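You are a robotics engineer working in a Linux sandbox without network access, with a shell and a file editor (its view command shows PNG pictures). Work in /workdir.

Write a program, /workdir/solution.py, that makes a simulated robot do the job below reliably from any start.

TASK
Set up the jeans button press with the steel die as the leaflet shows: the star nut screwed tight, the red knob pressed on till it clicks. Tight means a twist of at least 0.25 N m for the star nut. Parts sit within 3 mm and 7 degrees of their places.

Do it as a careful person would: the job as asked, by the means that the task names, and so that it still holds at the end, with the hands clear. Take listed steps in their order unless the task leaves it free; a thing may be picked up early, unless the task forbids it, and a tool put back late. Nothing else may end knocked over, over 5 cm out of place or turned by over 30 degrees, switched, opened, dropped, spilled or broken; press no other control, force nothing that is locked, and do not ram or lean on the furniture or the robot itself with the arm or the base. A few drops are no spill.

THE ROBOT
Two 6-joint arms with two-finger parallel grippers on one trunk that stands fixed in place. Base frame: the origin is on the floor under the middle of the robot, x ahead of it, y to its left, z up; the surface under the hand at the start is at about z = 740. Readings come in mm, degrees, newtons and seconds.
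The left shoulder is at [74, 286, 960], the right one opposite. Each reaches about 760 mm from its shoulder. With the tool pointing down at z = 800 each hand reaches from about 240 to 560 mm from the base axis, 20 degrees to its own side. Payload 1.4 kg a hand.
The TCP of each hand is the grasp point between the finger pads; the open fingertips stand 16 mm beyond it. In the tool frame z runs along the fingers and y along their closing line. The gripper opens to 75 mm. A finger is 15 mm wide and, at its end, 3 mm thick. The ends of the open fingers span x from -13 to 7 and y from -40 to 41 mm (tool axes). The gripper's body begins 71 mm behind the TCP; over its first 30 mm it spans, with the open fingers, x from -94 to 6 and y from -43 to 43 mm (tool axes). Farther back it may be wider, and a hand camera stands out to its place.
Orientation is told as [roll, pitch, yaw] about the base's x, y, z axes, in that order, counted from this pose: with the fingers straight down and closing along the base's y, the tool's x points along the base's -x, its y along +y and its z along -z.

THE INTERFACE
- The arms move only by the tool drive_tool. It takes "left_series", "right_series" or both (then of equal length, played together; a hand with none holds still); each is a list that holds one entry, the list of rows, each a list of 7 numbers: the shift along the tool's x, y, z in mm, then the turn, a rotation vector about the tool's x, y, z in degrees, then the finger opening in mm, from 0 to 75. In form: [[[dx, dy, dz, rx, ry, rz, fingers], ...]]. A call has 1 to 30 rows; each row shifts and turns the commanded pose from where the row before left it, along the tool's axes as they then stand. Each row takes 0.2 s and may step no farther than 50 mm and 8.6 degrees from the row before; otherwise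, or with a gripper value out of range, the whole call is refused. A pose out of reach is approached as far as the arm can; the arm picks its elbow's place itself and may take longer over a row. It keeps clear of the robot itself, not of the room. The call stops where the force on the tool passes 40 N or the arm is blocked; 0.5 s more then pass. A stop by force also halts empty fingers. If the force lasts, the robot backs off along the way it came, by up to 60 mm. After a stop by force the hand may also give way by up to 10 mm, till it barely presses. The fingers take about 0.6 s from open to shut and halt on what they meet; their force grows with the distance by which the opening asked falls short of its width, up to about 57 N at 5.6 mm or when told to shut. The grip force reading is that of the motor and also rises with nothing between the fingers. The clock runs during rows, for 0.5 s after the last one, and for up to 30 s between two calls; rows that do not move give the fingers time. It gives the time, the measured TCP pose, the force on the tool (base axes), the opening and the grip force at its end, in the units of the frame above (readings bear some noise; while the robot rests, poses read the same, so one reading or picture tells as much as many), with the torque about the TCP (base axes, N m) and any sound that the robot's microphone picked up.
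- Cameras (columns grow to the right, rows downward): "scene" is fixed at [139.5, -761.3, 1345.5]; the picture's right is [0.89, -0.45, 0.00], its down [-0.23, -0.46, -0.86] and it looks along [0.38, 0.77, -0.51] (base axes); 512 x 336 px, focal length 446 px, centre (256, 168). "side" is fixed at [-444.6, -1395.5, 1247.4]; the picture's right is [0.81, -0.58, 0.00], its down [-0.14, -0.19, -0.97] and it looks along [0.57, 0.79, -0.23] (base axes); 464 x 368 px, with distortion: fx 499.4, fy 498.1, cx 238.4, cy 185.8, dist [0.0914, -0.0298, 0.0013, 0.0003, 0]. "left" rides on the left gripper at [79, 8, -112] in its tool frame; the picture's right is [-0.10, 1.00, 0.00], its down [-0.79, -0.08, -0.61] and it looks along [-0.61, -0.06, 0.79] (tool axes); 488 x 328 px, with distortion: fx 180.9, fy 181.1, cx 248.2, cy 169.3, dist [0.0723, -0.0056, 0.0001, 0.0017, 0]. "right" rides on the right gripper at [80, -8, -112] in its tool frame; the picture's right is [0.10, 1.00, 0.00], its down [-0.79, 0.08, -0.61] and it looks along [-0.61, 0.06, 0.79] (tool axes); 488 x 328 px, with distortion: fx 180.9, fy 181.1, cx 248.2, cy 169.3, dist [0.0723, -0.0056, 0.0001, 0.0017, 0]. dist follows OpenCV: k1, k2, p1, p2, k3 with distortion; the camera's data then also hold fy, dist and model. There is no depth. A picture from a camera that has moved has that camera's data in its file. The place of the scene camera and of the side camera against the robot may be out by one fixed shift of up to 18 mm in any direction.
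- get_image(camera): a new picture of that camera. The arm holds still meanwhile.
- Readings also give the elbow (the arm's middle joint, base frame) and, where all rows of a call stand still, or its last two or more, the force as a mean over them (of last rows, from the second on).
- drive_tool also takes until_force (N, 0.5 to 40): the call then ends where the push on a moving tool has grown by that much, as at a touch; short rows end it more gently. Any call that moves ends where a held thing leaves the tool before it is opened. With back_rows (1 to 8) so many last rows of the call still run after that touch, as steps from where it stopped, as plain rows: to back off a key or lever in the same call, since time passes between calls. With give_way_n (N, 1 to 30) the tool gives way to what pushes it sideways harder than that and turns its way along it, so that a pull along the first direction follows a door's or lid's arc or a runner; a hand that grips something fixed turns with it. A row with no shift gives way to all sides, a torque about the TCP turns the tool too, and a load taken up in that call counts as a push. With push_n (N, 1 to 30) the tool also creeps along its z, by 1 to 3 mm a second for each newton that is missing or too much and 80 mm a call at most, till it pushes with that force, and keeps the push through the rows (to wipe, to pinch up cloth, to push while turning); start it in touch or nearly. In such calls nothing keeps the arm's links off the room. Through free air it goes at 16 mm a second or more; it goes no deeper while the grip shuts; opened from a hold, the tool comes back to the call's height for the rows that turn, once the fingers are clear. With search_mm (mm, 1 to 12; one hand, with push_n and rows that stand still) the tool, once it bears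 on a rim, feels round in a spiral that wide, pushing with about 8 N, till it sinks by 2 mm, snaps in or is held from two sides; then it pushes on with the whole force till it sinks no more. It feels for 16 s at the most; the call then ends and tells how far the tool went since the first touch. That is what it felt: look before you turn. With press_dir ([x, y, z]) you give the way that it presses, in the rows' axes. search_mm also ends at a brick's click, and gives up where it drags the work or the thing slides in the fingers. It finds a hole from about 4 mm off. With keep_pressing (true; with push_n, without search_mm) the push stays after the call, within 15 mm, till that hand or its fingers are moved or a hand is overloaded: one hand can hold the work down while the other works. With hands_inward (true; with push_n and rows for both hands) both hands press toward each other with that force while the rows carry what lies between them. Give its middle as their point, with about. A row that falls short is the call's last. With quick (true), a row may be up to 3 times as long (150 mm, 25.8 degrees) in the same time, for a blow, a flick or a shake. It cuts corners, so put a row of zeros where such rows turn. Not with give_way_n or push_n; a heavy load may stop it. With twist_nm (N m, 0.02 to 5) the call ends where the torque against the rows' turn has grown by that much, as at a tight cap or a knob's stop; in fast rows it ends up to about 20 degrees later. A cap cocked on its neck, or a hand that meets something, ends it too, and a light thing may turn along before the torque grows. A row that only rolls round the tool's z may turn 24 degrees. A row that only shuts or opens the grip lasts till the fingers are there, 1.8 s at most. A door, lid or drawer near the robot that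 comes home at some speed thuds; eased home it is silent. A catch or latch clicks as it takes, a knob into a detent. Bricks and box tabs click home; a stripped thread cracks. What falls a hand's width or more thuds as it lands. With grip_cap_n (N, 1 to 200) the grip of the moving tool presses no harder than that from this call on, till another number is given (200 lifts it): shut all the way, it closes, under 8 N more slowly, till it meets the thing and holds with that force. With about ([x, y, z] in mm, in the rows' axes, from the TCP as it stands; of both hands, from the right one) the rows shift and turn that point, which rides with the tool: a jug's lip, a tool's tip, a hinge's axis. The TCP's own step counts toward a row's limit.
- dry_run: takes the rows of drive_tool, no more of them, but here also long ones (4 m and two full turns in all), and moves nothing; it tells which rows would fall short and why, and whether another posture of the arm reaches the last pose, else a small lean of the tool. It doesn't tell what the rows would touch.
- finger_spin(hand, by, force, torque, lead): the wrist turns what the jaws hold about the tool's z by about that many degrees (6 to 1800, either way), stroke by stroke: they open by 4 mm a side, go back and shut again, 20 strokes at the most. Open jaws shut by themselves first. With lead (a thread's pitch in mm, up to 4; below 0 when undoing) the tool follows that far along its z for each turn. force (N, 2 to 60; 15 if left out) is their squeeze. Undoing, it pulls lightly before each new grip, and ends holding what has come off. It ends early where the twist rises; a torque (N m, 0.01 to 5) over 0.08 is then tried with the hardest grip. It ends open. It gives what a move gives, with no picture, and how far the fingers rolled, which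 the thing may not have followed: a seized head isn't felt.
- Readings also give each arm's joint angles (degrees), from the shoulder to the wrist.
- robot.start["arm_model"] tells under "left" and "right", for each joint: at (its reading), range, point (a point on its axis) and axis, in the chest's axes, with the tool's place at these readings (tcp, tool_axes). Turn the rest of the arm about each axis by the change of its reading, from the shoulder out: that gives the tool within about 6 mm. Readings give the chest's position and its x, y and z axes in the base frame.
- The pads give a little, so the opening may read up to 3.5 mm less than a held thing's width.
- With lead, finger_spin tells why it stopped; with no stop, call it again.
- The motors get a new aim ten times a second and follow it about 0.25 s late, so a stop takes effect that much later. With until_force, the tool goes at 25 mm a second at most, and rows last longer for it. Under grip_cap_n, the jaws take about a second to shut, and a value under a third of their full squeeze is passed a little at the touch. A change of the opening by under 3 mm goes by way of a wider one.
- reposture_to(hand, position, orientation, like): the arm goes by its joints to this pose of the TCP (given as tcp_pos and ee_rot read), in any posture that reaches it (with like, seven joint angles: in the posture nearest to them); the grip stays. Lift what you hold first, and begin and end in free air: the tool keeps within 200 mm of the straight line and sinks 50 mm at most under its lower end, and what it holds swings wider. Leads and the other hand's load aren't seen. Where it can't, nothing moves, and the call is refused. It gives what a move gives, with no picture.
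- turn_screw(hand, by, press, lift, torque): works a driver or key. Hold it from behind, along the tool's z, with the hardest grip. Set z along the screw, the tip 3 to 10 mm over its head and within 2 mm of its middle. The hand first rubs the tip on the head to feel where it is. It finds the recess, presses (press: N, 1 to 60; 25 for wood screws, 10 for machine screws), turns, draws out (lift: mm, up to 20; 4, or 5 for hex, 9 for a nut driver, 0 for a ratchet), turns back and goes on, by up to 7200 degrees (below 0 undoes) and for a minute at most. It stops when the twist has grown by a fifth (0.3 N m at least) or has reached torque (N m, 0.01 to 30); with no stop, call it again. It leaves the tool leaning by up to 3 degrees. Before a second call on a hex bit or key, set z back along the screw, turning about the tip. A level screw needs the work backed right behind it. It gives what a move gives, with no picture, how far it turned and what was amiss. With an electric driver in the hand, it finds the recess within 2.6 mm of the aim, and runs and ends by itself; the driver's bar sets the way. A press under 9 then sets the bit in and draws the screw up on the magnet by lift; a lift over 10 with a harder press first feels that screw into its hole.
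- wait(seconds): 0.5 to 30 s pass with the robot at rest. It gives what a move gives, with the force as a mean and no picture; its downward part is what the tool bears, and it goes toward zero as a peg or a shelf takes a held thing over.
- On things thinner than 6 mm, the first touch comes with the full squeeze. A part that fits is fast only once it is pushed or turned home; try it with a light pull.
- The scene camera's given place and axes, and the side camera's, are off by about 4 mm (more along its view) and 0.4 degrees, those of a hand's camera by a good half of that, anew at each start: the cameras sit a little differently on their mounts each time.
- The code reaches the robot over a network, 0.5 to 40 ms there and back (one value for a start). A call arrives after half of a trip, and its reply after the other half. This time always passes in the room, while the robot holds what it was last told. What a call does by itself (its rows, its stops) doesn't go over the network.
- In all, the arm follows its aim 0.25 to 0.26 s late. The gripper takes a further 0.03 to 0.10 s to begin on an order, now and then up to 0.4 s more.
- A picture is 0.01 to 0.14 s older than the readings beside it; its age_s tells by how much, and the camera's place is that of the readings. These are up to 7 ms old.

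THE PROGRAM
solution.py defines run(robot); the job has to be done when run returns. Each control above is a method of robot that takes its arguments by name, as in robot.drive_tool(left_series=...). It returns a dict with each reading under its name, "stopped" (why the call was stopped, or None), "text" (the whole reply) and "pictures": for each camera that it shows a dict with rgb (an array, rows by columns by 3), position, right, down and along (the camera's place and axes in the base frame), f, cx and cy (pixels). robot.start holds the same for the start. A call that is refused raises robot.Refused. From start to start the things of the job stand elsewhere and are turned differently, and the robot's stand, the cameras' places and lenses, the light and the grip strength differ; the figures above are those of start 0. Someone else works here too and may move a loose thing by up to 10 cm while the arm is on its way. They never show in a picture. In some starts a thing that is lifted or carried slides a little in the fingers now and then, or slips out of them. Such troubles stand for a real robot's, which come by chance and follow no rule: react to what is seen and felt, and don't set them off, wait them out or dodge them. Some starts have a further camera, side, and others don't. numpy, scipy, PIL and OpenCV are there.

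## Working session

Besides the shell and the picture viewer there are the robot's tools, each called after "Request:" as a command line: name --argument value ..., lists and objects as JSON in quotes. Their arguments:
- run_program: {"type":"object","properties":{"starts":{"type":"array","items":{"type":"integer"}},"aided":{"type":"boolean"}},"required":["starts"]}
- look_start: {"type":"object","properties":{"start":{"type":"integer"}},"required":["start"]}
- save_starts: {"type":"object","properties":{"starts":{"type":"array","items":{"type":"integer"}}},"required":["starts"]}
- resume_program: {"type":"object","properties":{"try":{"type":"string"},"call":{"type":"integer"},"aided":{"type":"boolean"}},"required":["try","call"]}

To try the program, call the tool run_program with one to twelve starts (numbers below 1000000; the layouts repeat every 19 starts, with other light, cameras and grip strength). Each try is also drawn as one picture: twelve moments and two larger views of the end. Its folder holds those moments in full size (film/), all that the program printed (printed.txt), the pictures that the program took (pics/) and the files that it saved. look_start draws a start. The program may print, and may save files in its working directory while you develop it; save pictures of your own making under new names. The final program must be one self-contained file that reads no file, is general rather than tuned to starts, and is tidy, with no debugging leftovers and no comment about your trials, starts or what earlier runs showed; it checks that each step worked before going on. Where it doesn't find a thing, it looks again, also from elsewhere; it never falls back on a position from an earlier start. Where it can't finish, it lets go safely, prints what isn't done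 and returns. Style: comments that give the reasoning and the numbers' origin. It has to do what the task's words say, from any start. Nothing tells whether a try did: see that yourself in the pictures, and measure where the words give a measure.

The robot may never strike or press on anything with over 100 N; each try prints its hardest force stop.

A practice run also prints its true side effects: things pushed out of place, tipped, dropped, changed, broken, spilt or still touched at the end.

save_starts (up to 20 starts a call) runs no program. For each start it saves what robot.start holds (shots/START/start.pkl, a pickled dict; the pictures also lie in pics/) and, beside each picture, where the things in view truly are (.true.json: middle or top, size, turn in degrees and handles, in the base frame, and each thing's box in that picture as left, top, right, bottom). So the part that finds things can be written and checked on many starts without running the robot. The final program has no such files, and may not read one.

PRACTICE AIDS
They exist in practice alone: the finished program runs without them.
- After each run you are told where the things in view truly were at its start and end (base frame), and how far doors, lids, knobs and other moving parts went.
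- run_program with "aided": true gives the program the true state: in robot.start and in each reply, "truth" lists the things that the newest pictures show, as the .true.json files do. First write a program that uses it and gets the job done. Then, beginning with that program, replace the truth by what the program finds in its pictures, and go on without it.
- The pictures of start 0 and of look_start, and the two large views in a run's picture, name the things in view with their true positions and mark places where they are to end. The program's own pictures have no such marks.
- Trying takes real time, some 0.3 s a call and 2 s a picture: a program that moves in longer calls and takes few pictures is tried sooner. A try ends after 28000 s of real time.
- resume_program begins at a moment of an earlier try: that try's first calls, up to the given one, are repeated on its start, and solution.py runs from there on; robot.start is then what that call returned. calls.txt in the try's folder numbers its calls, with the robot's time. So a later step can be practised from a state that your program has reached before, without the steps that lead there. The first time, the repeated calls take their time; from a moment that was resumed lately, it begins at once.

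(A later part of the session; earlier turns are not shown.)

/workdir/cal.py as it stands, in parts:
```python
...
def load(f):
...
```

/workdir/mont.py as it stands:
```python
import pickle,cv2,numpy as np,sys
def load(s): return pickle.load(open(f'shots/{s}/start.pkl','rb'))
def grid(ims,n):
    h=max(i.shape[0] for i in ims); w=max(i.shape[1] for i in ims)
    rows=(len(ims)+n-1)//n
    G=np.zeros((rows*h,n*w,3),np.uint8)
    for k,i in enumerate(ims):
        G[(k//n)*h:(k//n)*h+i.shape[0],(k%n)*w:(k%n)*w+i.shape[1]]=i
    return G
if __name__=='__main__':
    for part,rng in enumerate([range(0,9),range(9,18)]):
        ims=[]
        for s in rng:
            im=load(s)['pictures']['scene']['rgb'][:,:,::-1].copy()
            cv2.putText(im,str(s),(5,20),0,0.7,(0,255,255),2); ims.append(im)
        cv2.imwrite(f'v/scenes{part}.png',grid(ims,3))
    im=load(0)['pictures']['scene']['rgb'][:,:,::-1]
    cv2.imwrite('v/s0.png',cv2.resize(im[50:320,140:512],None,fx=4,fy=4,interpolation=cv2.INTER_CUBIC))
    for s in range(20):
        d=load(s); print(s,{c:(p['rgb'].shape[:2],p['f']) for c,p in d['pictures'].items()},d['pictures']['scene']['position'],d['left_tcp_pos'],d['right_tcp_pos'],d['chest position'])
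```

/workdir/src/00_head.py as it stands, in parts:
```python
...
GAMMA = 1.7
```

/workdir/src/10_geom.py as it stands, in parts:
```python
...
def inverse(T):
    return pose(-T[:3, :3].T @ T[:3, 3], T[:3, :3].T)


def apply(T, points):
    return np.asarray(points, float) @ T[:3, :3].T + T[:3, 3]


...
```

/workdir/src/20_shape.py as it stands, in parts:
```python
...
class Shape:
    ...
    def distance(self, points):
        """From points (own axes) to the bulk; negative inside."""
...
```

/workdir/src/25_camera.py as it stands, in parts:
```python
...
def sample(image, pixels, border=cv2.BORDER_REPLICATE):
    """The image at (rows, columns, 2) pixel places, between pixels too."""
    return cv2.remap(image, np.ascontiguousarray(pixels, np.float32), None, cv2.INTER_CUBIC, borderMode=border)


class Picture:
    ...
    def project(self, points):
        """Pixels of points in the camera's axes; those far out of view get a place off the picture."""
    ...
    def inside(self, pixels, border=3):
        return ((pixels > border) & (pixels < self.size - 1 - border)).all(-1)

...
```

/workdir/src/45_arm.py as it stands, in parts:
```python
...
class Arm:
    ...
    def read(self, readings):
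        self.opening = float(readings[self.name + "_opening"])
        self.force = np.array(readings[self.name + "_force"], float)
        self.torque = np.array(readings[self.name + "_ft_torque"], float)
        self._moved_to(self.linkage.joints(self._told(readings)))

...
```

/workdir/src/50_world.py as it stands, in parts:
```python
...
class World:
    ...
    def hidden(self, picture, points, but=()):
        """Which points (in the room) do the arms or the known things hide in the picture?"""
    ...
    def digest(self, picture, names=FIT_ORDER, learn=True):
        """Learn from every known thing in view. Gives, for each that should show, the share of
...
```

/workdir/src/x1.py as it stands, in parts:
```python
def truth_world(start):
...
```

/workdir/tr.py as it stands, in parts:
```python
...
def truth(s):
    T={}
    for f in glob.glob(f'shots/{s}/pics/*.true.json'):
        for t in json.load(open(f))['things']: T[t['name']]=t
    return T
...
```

```bash
cd /workdir; cat src/80_ops.py src/x1.py src/dev_run.py src/dev_common.py
```

```text
# ----------------------------------------------------------------------------------------------
# Taking and fitting
# ----------------------------------------------------------------------------------------------
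HOME = 2.0      # a part this near its depth (mm) is in; the task allows 3 and the cameras are good to 1


class Fitter:
    def __init__(self, driver):
        self.driver, self.world = driver, driver.world
        self.spin = 0.0         # how the part in hand is to stand in its seat, of the ways that are alike

    def seat(self, name):
        return seat_of(self.world, name) @ upright((0, 0, 0), self.spin)

    def make_room(self, arm, tools):
        """Parks the other arm if it is near any of these poses of the tool."""
        if self.world.arm_clearance(arm, *arm.spheres(arm.joints_for(np.array(tools)))).min() < 35:
            self.driver.travel(self.world.other(arm), PARKED)

    def watch(self, arm, target):
        """Brings the other arm's camera to see a point across the working hand's own view."""
        world, other = self.world, self.world.other(arm)
        q, eyes, cost = viewpoints(world, other, target, (170, 210, 260, 330, 420), (25, 40, 55))
        if len(q):
            sights = unit(target - eyes)
            across = np.linalg.norm(cross(sights, unit((target - arm.camera.pose[:3, 3]) * [1, 1, 0])), axis=1)
            cost += (np.linalg.norm(target - eyes, axis=1) / 150 / across.clip(0.1)) ** 2
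            screen, probes = Screen(arm, False), target + np.r_[np.eye(3), -np.eye(3)] * 10
            best = min(np.argsort(cost)[:40], key=lambda i: cost[i] + 6 * screen.hides(probes, eyes[i]).mean())
            self.driver.travel(other, q[best])
            note("watch", norm(target - eyes[best]), sights[best], cost[best])  #dev

    def take(self, transfer):
        """Comes down on a part from above, looking again at each stage, and lifts it."""
        world, driver, arm = self.world, self.driver, transfer.arm
        thing, how = world.things[transfer.name], HANDLING[transfer.name]
        costs = resting_costs(world, arm, thing.name, thing.pose)[:, transfer.grip]
        hold = how.symmetries[costs.argmin()] @ how.tools[transfer.grip]
        self.make_room(arm, [thing.pose @ hold])
        arm.jaws = transfer.width + GAP
        driver.travel(arm, raised(arm, shifted(thing.pose @ hold, EZ * LIFT), CRUISE))
        thing.loosen(spread([1.5, 1.5, 0], [0, 0, 2]))
        for height, within in ((28, 4.0), (0, 1.5), (0, 1.5)):
            if driver.look(arm.name).get(thing.name, 1) < 0.6 * least_share(thing.name):
                raise Lost(f"the {thing.name} is no longer in its place")
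            if height:
                driver.travel(arm, arm.joints_for(shifted(thing.pose @ hold, EZ * height)))
            driver.settle(arm, shifted(thing.pose @ hold, EZ * height), within)
        note("grasp miss", twist_between(arm.pose, thing.pose @ hold)[:3], arm.name, LEANS[transfer.grip % len(LEANS)], arm.q)  #dev
        self.grip(arm, thing, hold, transfer.width)
        driver.nudge(arm, EZ * LIFT, pace=15)

    def grip(self, arm, thing, hold, width):
        before = inverse(arm.pose) @ thing.pose
        self.driver.set_jaws(arm, 0.0)
        if not 0.8 * width - 1 < arm.opening < width + 3:      # the pads give, and the nut has flutes
            raise Lost(f"the fingers closed to {arm.opening:.0f} mm on the {thing.name}")
        # The pads centre the part and turn its closing line onto theirs.
        pinch = apply(before @ hold, PINCH)
        turn = rot(cross((before @ hold)[:3, 1], EY))
        thing.put(pose(pinch * [1, 0, 1] - turn @ pinch, turn) @ before, spread(0.15, 0.3), arm)
        arm.held = thing
        self.allow_slide(thing, 0.7)

    @staticmethod
    def allow_slide(thing, amount):
        """A held part can shift along the pads and swing between them; the ball can also roll."""
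        roll = 1.5 * (thing.name == "knob")
        lever = carried(thing.local[:3, 3] - PINCH)
        thing.loosen(amount ** 2 * lever @ spread([1, 0, 1], [roll, 1.5, roll]) @ lever.T)

    def regard(self, arm):
        """Measures the held part with both hands' cameras. It counts as having slid only if that
        fits the pictures clearly better."""
        world, belief, thing = self.world, self.world.belief, arm.held
        pictures = [self.driver.shoot(each.name) for each in (arm, world.other(arm))]
        for picture in pictures:
            world.digest(picture, [name for name in FIT_ORDER if name != thing.name])
        x, P, trials = belief.x, belief.P, []
        before = thing.local  #dev
        for slide, handicap in ((0.25, 0.0), (2.5, 0.07), (7.0, 0.14)):
            belief.x, belief.P = x.copy(), P.copy()
            self.allow_slide(thing, slide)
            for picture in pictures:
                world.digest(picture, [thing.name])
            shares = [world.digest(picture, [thing.name], learn=False).get(thing.name) for picture in pictures]
            share = np.mean([share for share in shares if share is not None] or [0.0])
            trials.append((share - handicap, share, belief.x, belief.P))
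        _, share, belief.x, belief.P = max(trials, key=lambda trial: trial[0])
        note("slid", np.array([t[1] for t in trials]), twist_between(before, thing.local) * [1, 1, 1, 57, 57, 57], thing.middle, tilt_of(thing.pose), truth_of(thing.name))  #dev
        for picture in pictures:  #dev
            looked(world, picture, {})  #dev
        if share < 0.7 * least_share(thing.name):
            raise Stuck(f"the {thing.name} does not show in the fingers as it was taken")

    def miss(self, thing):
        """The twist at a held part's mouth that would bring it home."""
        mouth = pose(mouth_of(thing.name))
        return twist_between(thing.pose @ mouth, self.seat(thing.name) @ mouth)

    def carry_to_seat(self, transfer):
        world, arm = self.world, transfer.arm
        thing, how = arm.held, HANDLING[transfer.name]
        costs = seating_costs(world, arm, thing.name)[:, transfer.grip]
        placed = how.symmetries[costs.argmin()] @ how.tools[transfer.grip] @ thing.local
        if placed[2, 2] < 0:        # it is the same upside down, so call its other end the foot
            flip = how.symmetries[-1]
            placed = placed @ flip
            thing.put(thing.local @ flip, spread(0.3, 0.3), arm)
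        self.spin = yaw_of(min(how.symmetries, key=lambda T: norm((T - placed)[:3, :3])))
        seat, stroke = self.seat(thing.name), SEATS[thing.name].stroke
        low, high = (shifted(seat, EZ * height) @ inverse(thing.local) for height in (0, stroke + HOVER))
        self.make_room(arm, [low, high])
        self.driver.travel(arm, arm.joints_for(high))
        self.watch(arm, apply(seat, mouth_of(thing.name) + EZ * (stroke + 8)))

    def line_up(self, arm):
        """Brings the held part to 3 mm above its hole, measuring on the way down."""
        thing = arm.held
        for height, within in ((11, 1.5), (3, 0.7)):
            self.regard(arm)
            above = shifted(self.seat(thing.name), EZ * (SEATS[thing.name].stroke + height))
            self.driver.settle(arm, above @ inverse(thing.local), within, weights=(1, 1, 0.3))

    def lower(self, arm, depth):
        """Lowers the held part until it is `depth` above home or bears on something."""
        thing, behind = arm.held, 0.0
        # Friction holds the arm back by up to 7 mm; farther behind its aim, it bears on something.
        while -self.miss(thing)[2] > depth and behind < 10:
            miss = self.miss(thing)
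            guided = SEATS[thing.name].stroke + miss[2] > 7
            step = np.clip(-miss[2], 3, 12) if guided else 3.0
            twist = miss * [0.8, 0.8, 0, 0.4, 0.4, 0.4] * (not guided) - [0, 0, step, 0, 0, 0]
            lever = arm.pose[:3, 3] - apply(thing.pose, mouth_of(thing.name))
            self.driver.nudge(arm, carried(lever) @ twist, pace=6)
            behind = max(behind + step - (self.miss(thing)[2] - miss[2]), 0)
            note("down", self.miss(thing) * [1, 1, 1, 57, 57, 57], behind)  #dev

    def insert(self, arm):
        """Slides the held part home. Where it catches, it is first pushed straight, then felt in,
        and failing that drawn back and lined up afresh."""
        driver, thing = self.driver, arm.held

        def short():
            return -self.miss(thing)[2]

        for _ in range(4):
            self.line_up(arm)
            before = math.inf
            while short() < before - 2:
                before = short()
                self.lower(arm, 1.0)
                caught = short()
                driver.relax(arm, press=4.0)
                note("pressed", self.miss(thing) * [1, 1, 1, 57, 57, 57], arm.force)  #dev
                if short() > max(HOME, caught - 2):
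                    down = arm.linkage.forward(arm.told)[0][:3, :3].T @ -EZ
                    driver.call(arm, [[0] * 7] * 3, push_n=8, search_mm=4, press_dir=down.tolist())
                    note("search", self.miss(thing) * [1, 1, 1, 57, 57, 57], arm.force)  #dev
                driver.relax(arm)
                if short() < HOME:
                    self.regard(arm)       # the fingers may have gone on without the part
                    if short() < HOME:
                        return
            driver.nudge(arm, EZ * (SEATS[thing.name].stroke + 12 - short()), pace=8)
        raise Stuck(f"the {thing.name} does not go in")

    def let_go(self, arm, width):
        """Opens the fingers without a jolt and draws them up off the part."""
        driver, thing = self.driver, arm.held
        driver.relax(arm, press=SEATS[thing.name].weight)
        self.world.release(arm)
        driver.set_jaws(arm, width + GAP)

    def withdraw(self, arm, thing):
        driver = self.driver
        driver.nudge(arm, EZ * 30, pace=15)
        driver.look(arm.name)
        driver.look(self.world.other(arm).name)
        note("left", self.miss(thing) * [1, 1, 1, 57, 57, 57], truth_of(thing.name))  #dev

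    def set_down(self, transfer):
        driver, arm = self.driver, transfer.arm
        thing, how = arm.held, HANDLING[transfer.name]
        costs = resting_costs(self.world, arm, thing.name, transfer.stop)[:, transfer.grip]
        wanted = transfer.stop @ how.symmetries[costs.argmin()] @ how.tools[transfer.grip]
        stop = min(transfer.stop @ how.symmetries, key=lambda T: norm((T - wanted @ thing.local)[:3, :3]))
        self.make_room(arm, [wanted])
        driver.travel(arm, arm.joints_for(shifted(stop @ inverse(thing.local), EZ * HOVER)))
        self.watch(arm, thing.middle)
        self.regard(arm)
        driver.settle(arm, shifted(stop @ inverse(thing.local), EZ * 3), 1.5)
        driver.nudge(arm, EZ * -7, pace=3)
        self.let_go(arm, transfer.width)
        self.withdraw(arm, thing)

    def turn_nut(self, arm, by):
        """Turns the held nut by so many degrees (clockwise below zero) about the stud, pressing
        lightly. Gives how far it went and whether it ran up against a torque."""
        driver, axis, first = self.driver, seat_of(self.world, "nut"), arm.pose

        def arc(angle):
            return [axis @ upright((0, 0, 0), a) @ inverse(axis) @ arm.pose for a in np.linspace(0, angle, 30)]

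        def gone():
            return twist_between(first, arm.pose)[5] / DEG

        for _ in range(12):
            whole = driver.trace(arm, arc(by - gone()), turn=4.5, press=3.0, still=2, twist_nm=0.5)
            note("turn", whole, gone(), arm.force, arm.torque, arm.opening, truth_of("nut"))  #dev
            if whole and arm.torque[2] < 0.25:
                break
            for step in range(30):
                driver.trace(arm, arc(-3), still=2)
                note("more", gone(), arm.force, arm.torque, arm.opening)  #dev
                if arm.torque[2] > 1.2:
                    return gone(), True
                if step > 0 and arm.torque[2] < 0.2:
                    break
            if abs(gone()) > abs(by) - 15:
                break
        return gone(), False

    def screw(self, arm):
        world, driver, nut = self.world, self.driver, arm.held
        self.line_up(arm)
        self.lower(arm, SEATS["nut"].stroke - 2)
        driver.relax(arm, press=3.0)
        note("pressed", self.miss(nut) * [1, 1, 1, 57, 57, 57], arm.force)  #dev
        driver.travel(world.other(arm), PARKED)
        seat = seat_of(world, "nut")
        outward = heading(seat[:3, 3] - arm.linkage.foot)
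        start, lean, span = plan_strokes(world, arm)
        note("strokes", start, lean, span)  #dev
        total, tight = self.turn_nut(arm, -90)
        z = arm.pose[2, 3]
        driver.relax(arm, press=-4.0)
        note("pull", arm.pose[2, 3] - z, arm.force)  #dev
        while not tight and total > -2600:
            self.let_go(arm, 46)
            height = max(SEATS["nut"].stroke + total / 360 * 1.5, 0)
            now, leaning = facing(arm.pose)
            way = np.linspace([wrap(now - outward), leaning], [wrap(start - outward), lean], 30)
            tools = [pose(seat[:3, 3] + EZ * (height + 15), tool_axes(outward + a, b)) @ pose(-PINCH) for a, b in way]
            driver.trace(arm, [arm.pose, *tools])
            driver.look(arm.name, ["base", "head", "riser", "block", "nut"])
            note("nut", total, height, self.miss(nut)[:3], truth_of("nut"))  #dev
            driver.settle(arm, tools[-1], 1.5)
            self.grip(arm, nut, inverse(nut.pose) @ tools[-1], 44)
            gone, tight = self.turn_nut(arm, -span)
            total += gone
        note("tight", total)  #dev
        self.let_go(arm, 46)
        self.withdraw(arm, nut)

    def fit(self, name):
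        """One leg of a part's way. Tells whether the part is now in its seat."""
        transfer = plan_transfer(self.world, name)
        arm = transfer.arm
        self.take(transfer)
        if transfer.stop is not None:
            self.set_down(transfer)
            return False
        self.carry_to_seat(transfer)
        if name == "nut":
            self.screw(arm)
            return True
        self.insert(arm)
        if name == "knob":
            self.driver.relax(arm, press=10.0)
        self.let_go(arm, transfer.width)
        self.withdraw(arm, self.world.things[name])
        return True


def truth_world(start):
    w=World(start); T={t['name']:t for t in start['truth']}; rng=np.random.default_rng(0)
    tp={n:true_pose(n,T[m]) for n,m in TN.items() if m in T}
    special={(506,-196):(465,-20),(447,-134):(465,-20),(436,-103):(415,30)}.get(tuple(map(int,T['die block']['centre'][:2])))
    tp['base']=upright([*special,740]) if special else tp['block']@pose([-15,145,0])
    for n in tp: w.place(n,twisted(tp[n],rng.normal(size=6)*[1,1,0,0,0,.01]),spread([2,2,.05],[.02,.02,1.5]))
    w.floor=ConvexHull([t.pose[:2,3] for t in w.things.values()]).equations
    for h in w.arms: w.measure_mount(Picture(h,start['pictures'][h]))
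    return w
def survey(d):
    w=d.world; b=w.things['base'].middle
    for arm in w.arms.values(): d.travel(arm,PARKED)
    d.look('scene')
    for arm in w.arms.values():
        done=[]
        for k in range(5):
            q,eyes,cost=viewpoints(w,arm,b,(320,) if k<2 else (240,280),(40,55,70))
            if not len(q): continue
            for e in done: cost+=3*np.exp(-np.linalg.norm(q-e,axis=1)/50)
            done.append(q[cost.argmin()]); d.travel(arm,done[-1]); d.look(arm.name)
        d.travel(arm,PARKED)
def refind(d,name):
    for c in ('scene','left','right'): d.shoot(c)
    t=DEV['truth'][TN[name]]; note('REFIND',name,t); T=true_pose(name,t)
    d.world.place(name,T,spread([2,2,.5],[.5,.5,1.5]))
def run(robot):
    w=truth_world(robot.start); d=Driver(robot,w); f=Fitter(d); survey(d)
    for name in SEATS:
        note('=====',name)
        for k in range(6):
            try:
                if f.fit(name): break
            except Stuck as e:
                note('EXC',repr(e))
                if not isinstance(e,Lost): return
                for arm in w.arms.values():
                    if arm.jaws==0: d.set_jaws(arm,55)
                    d.follow(arm,[raised(arm,shifted(arm.pose,EZ*30),CRUISE)])
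                refind(d,name)
        else: return
import pickle,os,time
np.set_printoptions(precision=2,suppress=True,linewidth=200)
DEV={'log':[],'n':0,'truth':{}}
def fmt(a): return round(float(a),2) if isinstance(a,(float,np.floating)) else a
def note(*a):
    with open('notes.txt','a') as f: print(f"[{DEV['n']}]",*map(fmt,a),file=f)
def looked(w,pic,shares):
    os.makedirs('ov',exist_ok=True); cv2.imwrite(f"ov/{DEV['n']:03d}_{pic.camera}.jpg",overlay(w,pic))
    note('  look',pic.camera,' '.join(f'{k}:{v:.2f}' for k,v in shares.items()))
def truth_of(n):
    t=DEV['truth'].get(TN[n]); return t and (t['centre'],t['yaw'],t['tilt'],t['foot_top_z'],DEV['n']-t['n'])
KNOWN=('time_s','left_','right_','chest','truth','left joints allow','right joints allow')
class Spy:
    def __init__(s,r): s.r=r; s.start=r.start; s.Refused=r.Refused; s.keep('start',{},r.start)
    def keep(s,name,kw,l):
        DEV['log'].append({**l,'call':name,'kw':kw})
        for t in l.get('truth',[]): DEV['truth'][t['name']]={**t,'n':DEV['n']}
    def __getattr__(s,name):
        def f(**kw):
            l=getattr(s.r,name)(**kw); DEV['n']+=1; s.keep(name,kw,l)
            if name!='get_image':
                x=[t for t in l['text'].split('\n') if not t.startswith(KNOWN)]
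                if x or l['stopped']: note('  TEXT',' / '.join(x).replace('; the commanded pose is now the measured one',' (reset)'))
            return l
        return f
_run=run
def run(robot):
    t0=time.process_time()
    try: _run(Spy(robot))
    except Exception:
        import traceback; note(traceback.format_exc()); print('CRASH',traceback.format_exc()[-150:])
    finally:
        pickle.dump(DEV['log'],open('log.pkl','wb')); note('cpu',round(time.process_time()-t0),'calls',DEV['n'])
TN={'die':'steel die','ring':'guide ring','riser':'square riser','head':'press head','nut':'star nut','spring':'return spring','ram':'ram','knob':'palm knob','block':'die block'}
def true_pose(n,t):
    R=rot(EZ*(t['yaw']+90)*DEG)@rot(EY*t['tilt']*DEG)
    return pose(np.array(t['centre'])-R@[0,0,t['size'][2]/2],R) if t['tilt'] else upright(t['centre'][:2]+[t['foot_top_z'][0]],t['yaw']+90)
def overlay(w,pic,z=2):
    im=cv2.resize(pic.rgb[:,:,::-1],None,fx=z,fy=z,interpolation=cv2.INTER_CUBIC)
    for n,t in w.things.items():
        P=w.outline(pic,n,t.pose)[0]
        for u in pic.project(apply(inverse(pic.pose)@t.pose,P)): cv2.circle(im,tuple(np.rint(((u+.5)*z-.5)*16).astype(int)),8,(0,255,0),-1,cv2.LINE_AA,4)
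    return im
```

```bash
cd /workdir; cat lib.py ed.py ov.py t6.py t4.py; ls shots/0 shots/0/pics; cat shots/0/pics/*scene*.true.json | head -c 2500
```

```text
import os; os.environ['OMP_NUM_THREADS']='1'; os.environ['OPENBLAS_NUM_THREADS']='1'
import pickle,glob,sys,time
for f in sorted(glob.glob('/workdir/src/[0-9]*.py')): exec(compile(open(f).read(),f,'exec'))
from mont import grid
np.set_printoptions(precision=2,suppress=True,linewidth=200)
exec(open('/workdir/src/dev_common.py').read())
def note(*a): print(*[round(float(x),2) if isinstance(x,float) else x for x in a])
def looked(*a): pass
def sub(f,a,b):
    import glob
    f=glob.glob(f'/workdir/src/{f}*')[0]
    s=open(f).read(); assert s.count(a)==1,(f,a,s.count(a)); open(f,'w').write(s.replace(a,b))
def between(f,a,b,new):
    import glob
    f=glob.glob(f'/workdir/src/{f}*')[0]
    s=open(f).read(); assert s.count(a)==1,(f,a,s.count(a)); i=s.index(a); j=s.index(b,i+1) if b else len(s); open(f,'w').write(s[:i]+new+s[j:])
import sys,glob,cv2,os
from mont import grid
# ov.py run cols scale crop(x0,y0,x1,y1 or -) names...
run=sorted(glob.glob(f'runs/{sys.argv[1]}'))[0]; n=int(sys.argv[2]); sc=float(sys.argv[3]); ims=[]
for a in sys.argv[5:]:
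    for f in sorted(glob.glob(f'{run}/ov/{a}*.jpg')):
        im=cv2.imread(f)
        if sys.argv[4]!='-': x0,y0,x1,y1=map(int,sys.argv[4].split(',')); im=im[y0:y1,x0:x1]
        im=cv2.resize(im,None,fx=sc,fy=sc,interpolation=cv2.INTER_AREA if sc<1 else cv2.INTER_CUBIC); cv2.putText(im,os.path.basename(f)[:-4],(5,16),0,0.5,(0,255,255),1); ims.append(im)
cv2.imwrite('v/a.png',grid(ims,n))
exec(open('lib.py').read()); exec(open('src/x1.py').read())
ims=[]
for run,idx in (('010_start8',(3,5,9,18)),('010_start1',(3,7))):
    L=pickle.load(open(f'runs/{run}/log.pkl','rb'))[:60]; w=truth_world(L[0]); lf=[t for l in L for t in l.get('truth',[]) if t['name']=='leaflet'][0]; print(lf)
    T=upright(lf['centre'][:2]+[740],lf['yaw']+90)
    for i,l in enumerate(L[:20]):
        if 'left_tcp_pos' in l:
            for a in w.arms.values(): a.read(l)
        if l['call']=='get_image':
            c=l['kw']['camera']; p=Picture(c,l['pictures'][c]); w.digest(p)
            if i in idx:
                im=p.rgb[:,:,::-1].copy()
                for u in p.project(apply(inverse(p.pose)@T,[[x,y,z] for x,z in ((-96.5,0),(96.5,265)) for y in np.linspace(-210,210,9)])): cv2.circle(im,tuple(u.round().astype(int)),2,(0,0,255),-1)
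                ims.append(im)
cv2.imwrite('v/a.png',grid(ims,3))
exec(open('lib.py').read())
from tr import truth
exec(open('src/x1.py').read())
def note(*a): OUT.append(a[-1])
for s in range(19):
    st=pickle.load(open(f'shots/{s}/start.pkl','rb')); st['truth']=list(truth(s).values()); w=truth_world(st); t0=time.time(); o=[]
    for n in SEATS:
        OUT=[]
        try:
            t=plan_transfer(w,n); o.append(f"{n} {t.arm.name[0]}{LEANS[t.grip%72]} {OUT[-1]:.0f}"+('*' if t.stop is not None else ''))
        except Stuck: o.append(n+' FAIL')
        w.place(n,seat_of(w,n),spread(1,1))
    print(s,' | '.join(o),round(time.time()-t0,1))
shots/0:
pics
start.pkl

shots/0/pics:
000_left.json
000_left.png
000_left.true.json
000_right.json
000_right.png
000_right.true.json
000_scene.json
000_scene.png
000_scene.true.json
000_side.json
000_side.png
000_side.true.json
{"time_s": 0.0, "things": [{"name": "steel die", "centre": [489.0, -72.0, 753.0], "size": [22.0, 22.0, 26.0], "yaw": -69.0, "tilt": 0, "foot_top_z": [740.0, 766.0], "box": [256, 205, 267, 219]}, {"name": "guide ring", "centre": [391.0, -61.0, 749.0], "size": [32.0, 32.0, 18.0], "yaw": -36.0, "tilt": 0, "foot_top_z": [740.0, 758.0], "box": [210, 216, 225, 232]}, {"name": "square riser", "centre": [575.0, 102.0, 765.0], "size": [32.0, 32.0, 50.0], "yaw": -31.0, "tilt": 0, "foot_top_z": [740.0, 790.0], "box": [254, 151, 268, 174]}, {"name": "press head", "centre": [358.0, 78.0, 754.0], "size": [36.0, 112.0, 28.0], "yaw": -141.0, "tilt": 0, "foot_top_z": [740.0, 768.0], "box": [157, 179, 206, 206]}, {"name": "return spring", "centre": [346.0, -170.0, 754.0], "size": [18.0, 18.0, 28.0], "yaw": -78.0, "tilt": 0, "foot_top_z": [740.0, 768.0], "box": [212, 252, 223, 268]}, {"name": "ram", "centre": [455.0, -171.0, 787.0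], "size": [24.0, 24.0, 86.0], "yaw": -143.0, "tilt": 0, "foot_top_z": [744.0, 830.0], "box": [263, 211, 276, 241]}, {"name": "star nut", "centre": [317.0, -236.0, 750.0], "size": [45.0, 39.0, 21.0], "yaw": -116.0, "tilt": 0, "foot_top_z": [740.0, 761.0], "box": [203, 278, 229, 300]}, {"name": "palm knob", "centre": [316.0, -66.0, 756.0], "size": [39.0, 39.0, 33.0], "yaw": -134.0, "tilt": 0, "foot_top_z": [740.0, 773.0], "box": [174, 222, 194, 242]}, {"name": "eyelet die", "centre": [506.0, -196.0, 771.0], "size": [22.0, 22.0, 26.0], "yaw": -84.0, "tilt": 0, "foot_top_z": [758.0, 784.0], "box": [293, 228, 304, 241]}, {"name": "die block", "centre": [506.0, -196.0, 755.0], "size": [64.0, 170.0, 30.0], "yaw": -84.0, "tilt": 0, "foot_top_z": [740.0, 770.0], "box": [253, 218, 341, 274]}, {"name": "yellow t-shirt", "centre": [406.0, -387.0, 761.0], "corners": [[512.0, -418.0, 753.0], [344.0, -275.0, 748.0], [307.0, -350.0, 748.0], [412.0, -484.0, 777.0]], "top_z": 800.0, "own_corners": [[339.0, -349.0, 742.0], [456.0, -472.0, 742.0], [464.0, -439.0, 780.0], [356.0, -282.0, 741.0]], "lies_open": 0.24, "neck": [503.0, -406.0, 744.0], "box": [236, 284, 377, 336]}]}
```

```bash
cd /workdir; cat > m1.py <<'E'
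import cv2,numpy as np,glob
ims=[cv2.imread(glob.glob(f'shots/{i}/pics/*scene.png')[0]) for i in (0,1,2,3,4,6,7,9,15)]
ims=[cv2.resize(i,(640,440)) for i in ims]
cv2.imwrite('v/a.png',np.vstack([np.hstack(ims[k:k+3]) for k in (0,3,6)]))
E
python3 m1.py
```

```text
(no output)
```

View /workdir/v/a.png

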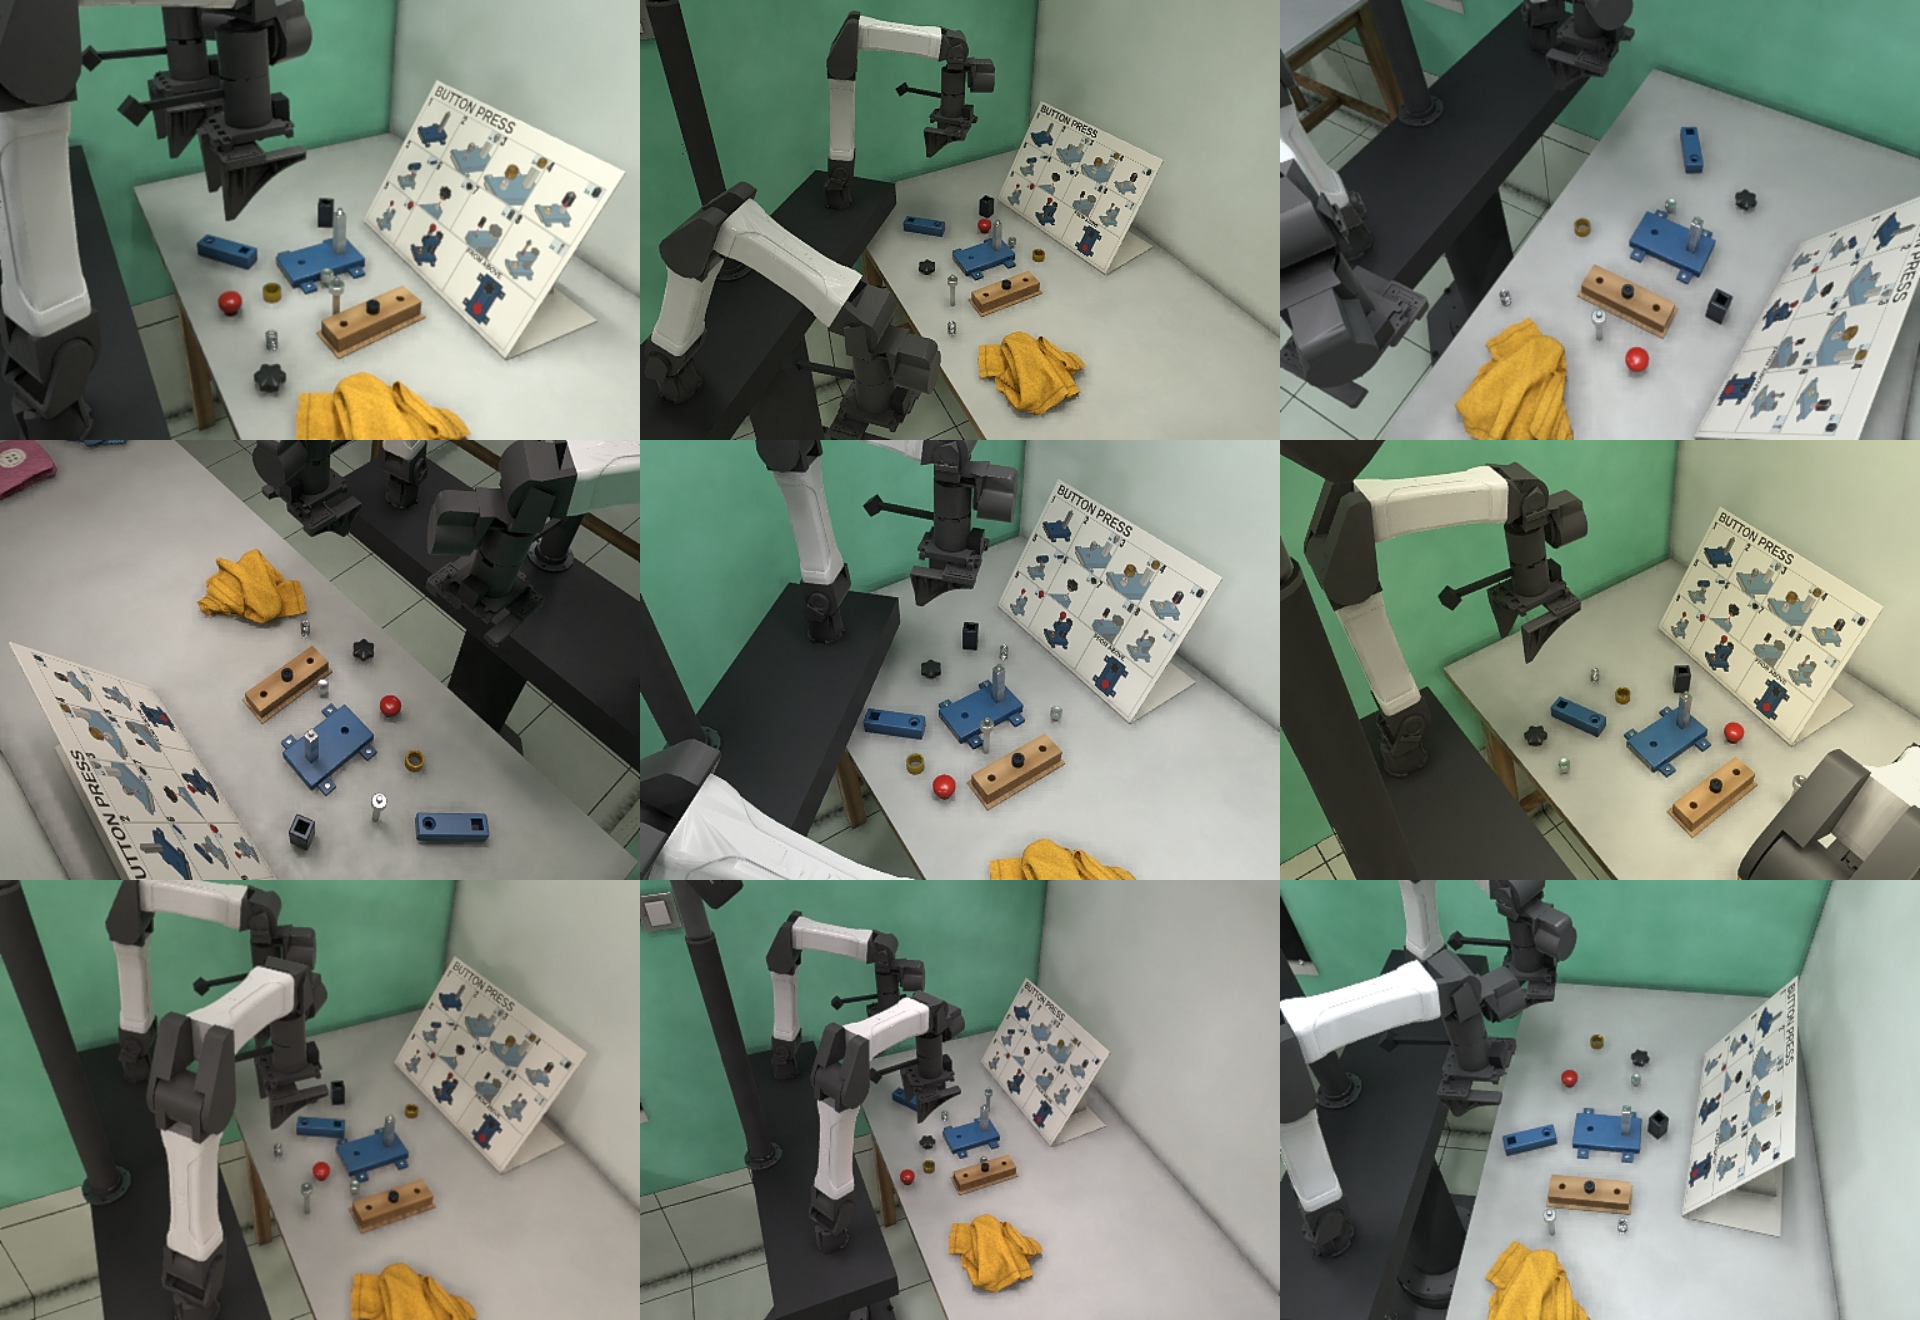

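```bash
cd /workdir; cat tr.py | head -20; cat > t7.py <<'E'
exec(open('lib.py').read()); exec(open('src/x1.py').read())
from tr import truth
S={}
for s in range(20):
    st=pickle.load(open(f'shots/{s}/start.pkl','rb')); T=truth(s); st['truth']=list(T.values()); w=truth_world(st)
    p=Picture('scene',st['pictures']['scene']); w.digest(p); w.digest(p)
    bal=p.image**(1/GAMMA)
    def stat(n,P):
        px=p.project(apply(inverse(p.pose),P)); k=p.inside(px)&~w.hidden(p,P,but=[n])
        if k.sum()<5: return
        c=sample(bal,px[k][None])[0].clip(0)+0.03
        S.setdefault(n,[]).append(np.c_[np.log(c[:,0]/c[:,1]),np.log(c[:,2]/c[:,1]),np.log(c.mean(1))])
    rng=np.random.default_rng(0)
    for n,t in w.things.items():
        P=rng.uniform(t.shape.low,t.shape.high,(3000,3)); P=P[t.shape.distance(P)<-3][:200]
        stat(n,apply(t.pose,P))
    if 'yellow t-shirt' in T: stat('shirt',np.array(T['yellow t-shirt']['centre'])+rng.uniform(-1,1,(200,3))*[40,40,5])
for n,L in S.items():
    A=np.concatenate(L); M=np.array([np.median(a,0) for a in L])
    print(n,len(L),'pct10',np.percentile(A,10,0),'med',np.median(A,0),'pct90',np.percentile(A,90,0),'| med range',M.min(0),M.max(0))
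E
python3 t7.py
```

```text
import json,glob
def truth(s):
    T={}
    for f in glob.glob(f'shots/{s}/pics/*.true.json'):
        for t in json.load(open(f))['things']: T[t['name']]=t
    return T
if __name__=='__main__':
    for s in range(20):
        T=truth(s)
        print(s,' | '.join(f"{n.split()[-1] if n!='eyelet die' else 'eye'} {int(T[n]['centre'][0])},{int(T[n]['centre'][1])}"+(f" y{int(T[n]['yaw'])}" if n in('press head','die block') else '') for n in ['steel die','guide ring','square riser','press head','star nut','return spring','ram','palm knob','die block'] if n in T), T['steel die']['foot_top_z'])
    import collections
    S=collections.defaultdict(set)
    for s in range(20):
        for n,t in truth(s).items(): S[n].add((tuple(t.get('size',[])),t.get('tilt')))
    for n in S: print(n,S[n])
die 20 pct10 [-0.21 -0.08 -0.74] med [-0.07 -0.01 -0.43] pct90 [ 0.    0.04 -0.02] | med range [-0.18 -0.11 -0.79] [ 0.1   0.04 -0.17]
ring 20 pct10 [ 0.08 -1.59 -1.44] med [ 0.19 -0.89 -0.91] pct90 [ 0.29 -0.36 -0.54] | med range [ 0.1  -1.14 -1.27] [ 0.25 -0.42 -0.49]
riser 19 pct10 [-0.19  0.   -2.08] med [-0.08  0.09 -1.54] pct90 [-0.03  0.14 -1.11] | med range [-0.1   0.06 -1.78] [ 0.05  0.15 -1.23]
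head 20 pct10 [-0.58  0.27 -1.3 ] med [-0.44  0.33 -0.79] pct90 [-0.3   0.38 -0.53] | med range [-0.52  0.25 -1.13] [-0.21  0.35 -0.4 ]
nut 19 pct10 [-0.14 -0.06 -1.67] med [-0.07  0.   -1.33] pct90 [-0.    0.03 -1.01] | med range [-0.14 -0.07 -1.47] [-0.    0.03 -1.17]
spring 20 pct10 [-0.06 -0.02 -0.87] med [-0.01  0.02 -0.36] pct90 [0.01 0.04 0.1 ] | med range [-0.05 -0.01 -0.59] [ 0.01  0.03 -0.11]
ram 20 pct10 [-0.07 -0.05 -0.69] med [-0.    0.   -0.31] pct90 [0.04 0.03 0.17] | med range [-0.05 -0.05 -0.59] [0.03 0.04 0.21]
knob 20 pct10 [ 0.85 -0.14 -1.39] med [ 1.07 -0.07 -0.88] pct90 [ 1.23 -0.01 -0.46] | med range [ 0.89 -0.15 -1.63] [ 1.22 -0.01 -0.46]
block 20 pct10 [ 0.21 -0.42 -0.94] med [ 0.25 -0.32 -0.33] pct90 [ 0.32 -0.25 -0.13] | med range [ 0.23 -0.37 -0.44] [ 0.28 -0.26 -0.18]
base 20 pct10 [-0.52  0.13 -0.81] med [-0.43  0.35 -0.56] pct90 [-0.08  0.37 -0.41] | med range [-0.47  0.28 -0.67] [-0.24  0.36 -0.36]
shirt 12 pct10 [ 0.27 -1.07 -0.37] med [ 0.3  -0.93 -0.16] pct90 [ 0.34 -0.85 -0.06] | med range [ 0.25 -0.98 -0.2 ] [ 0.31 -0.86 -0.08]
```

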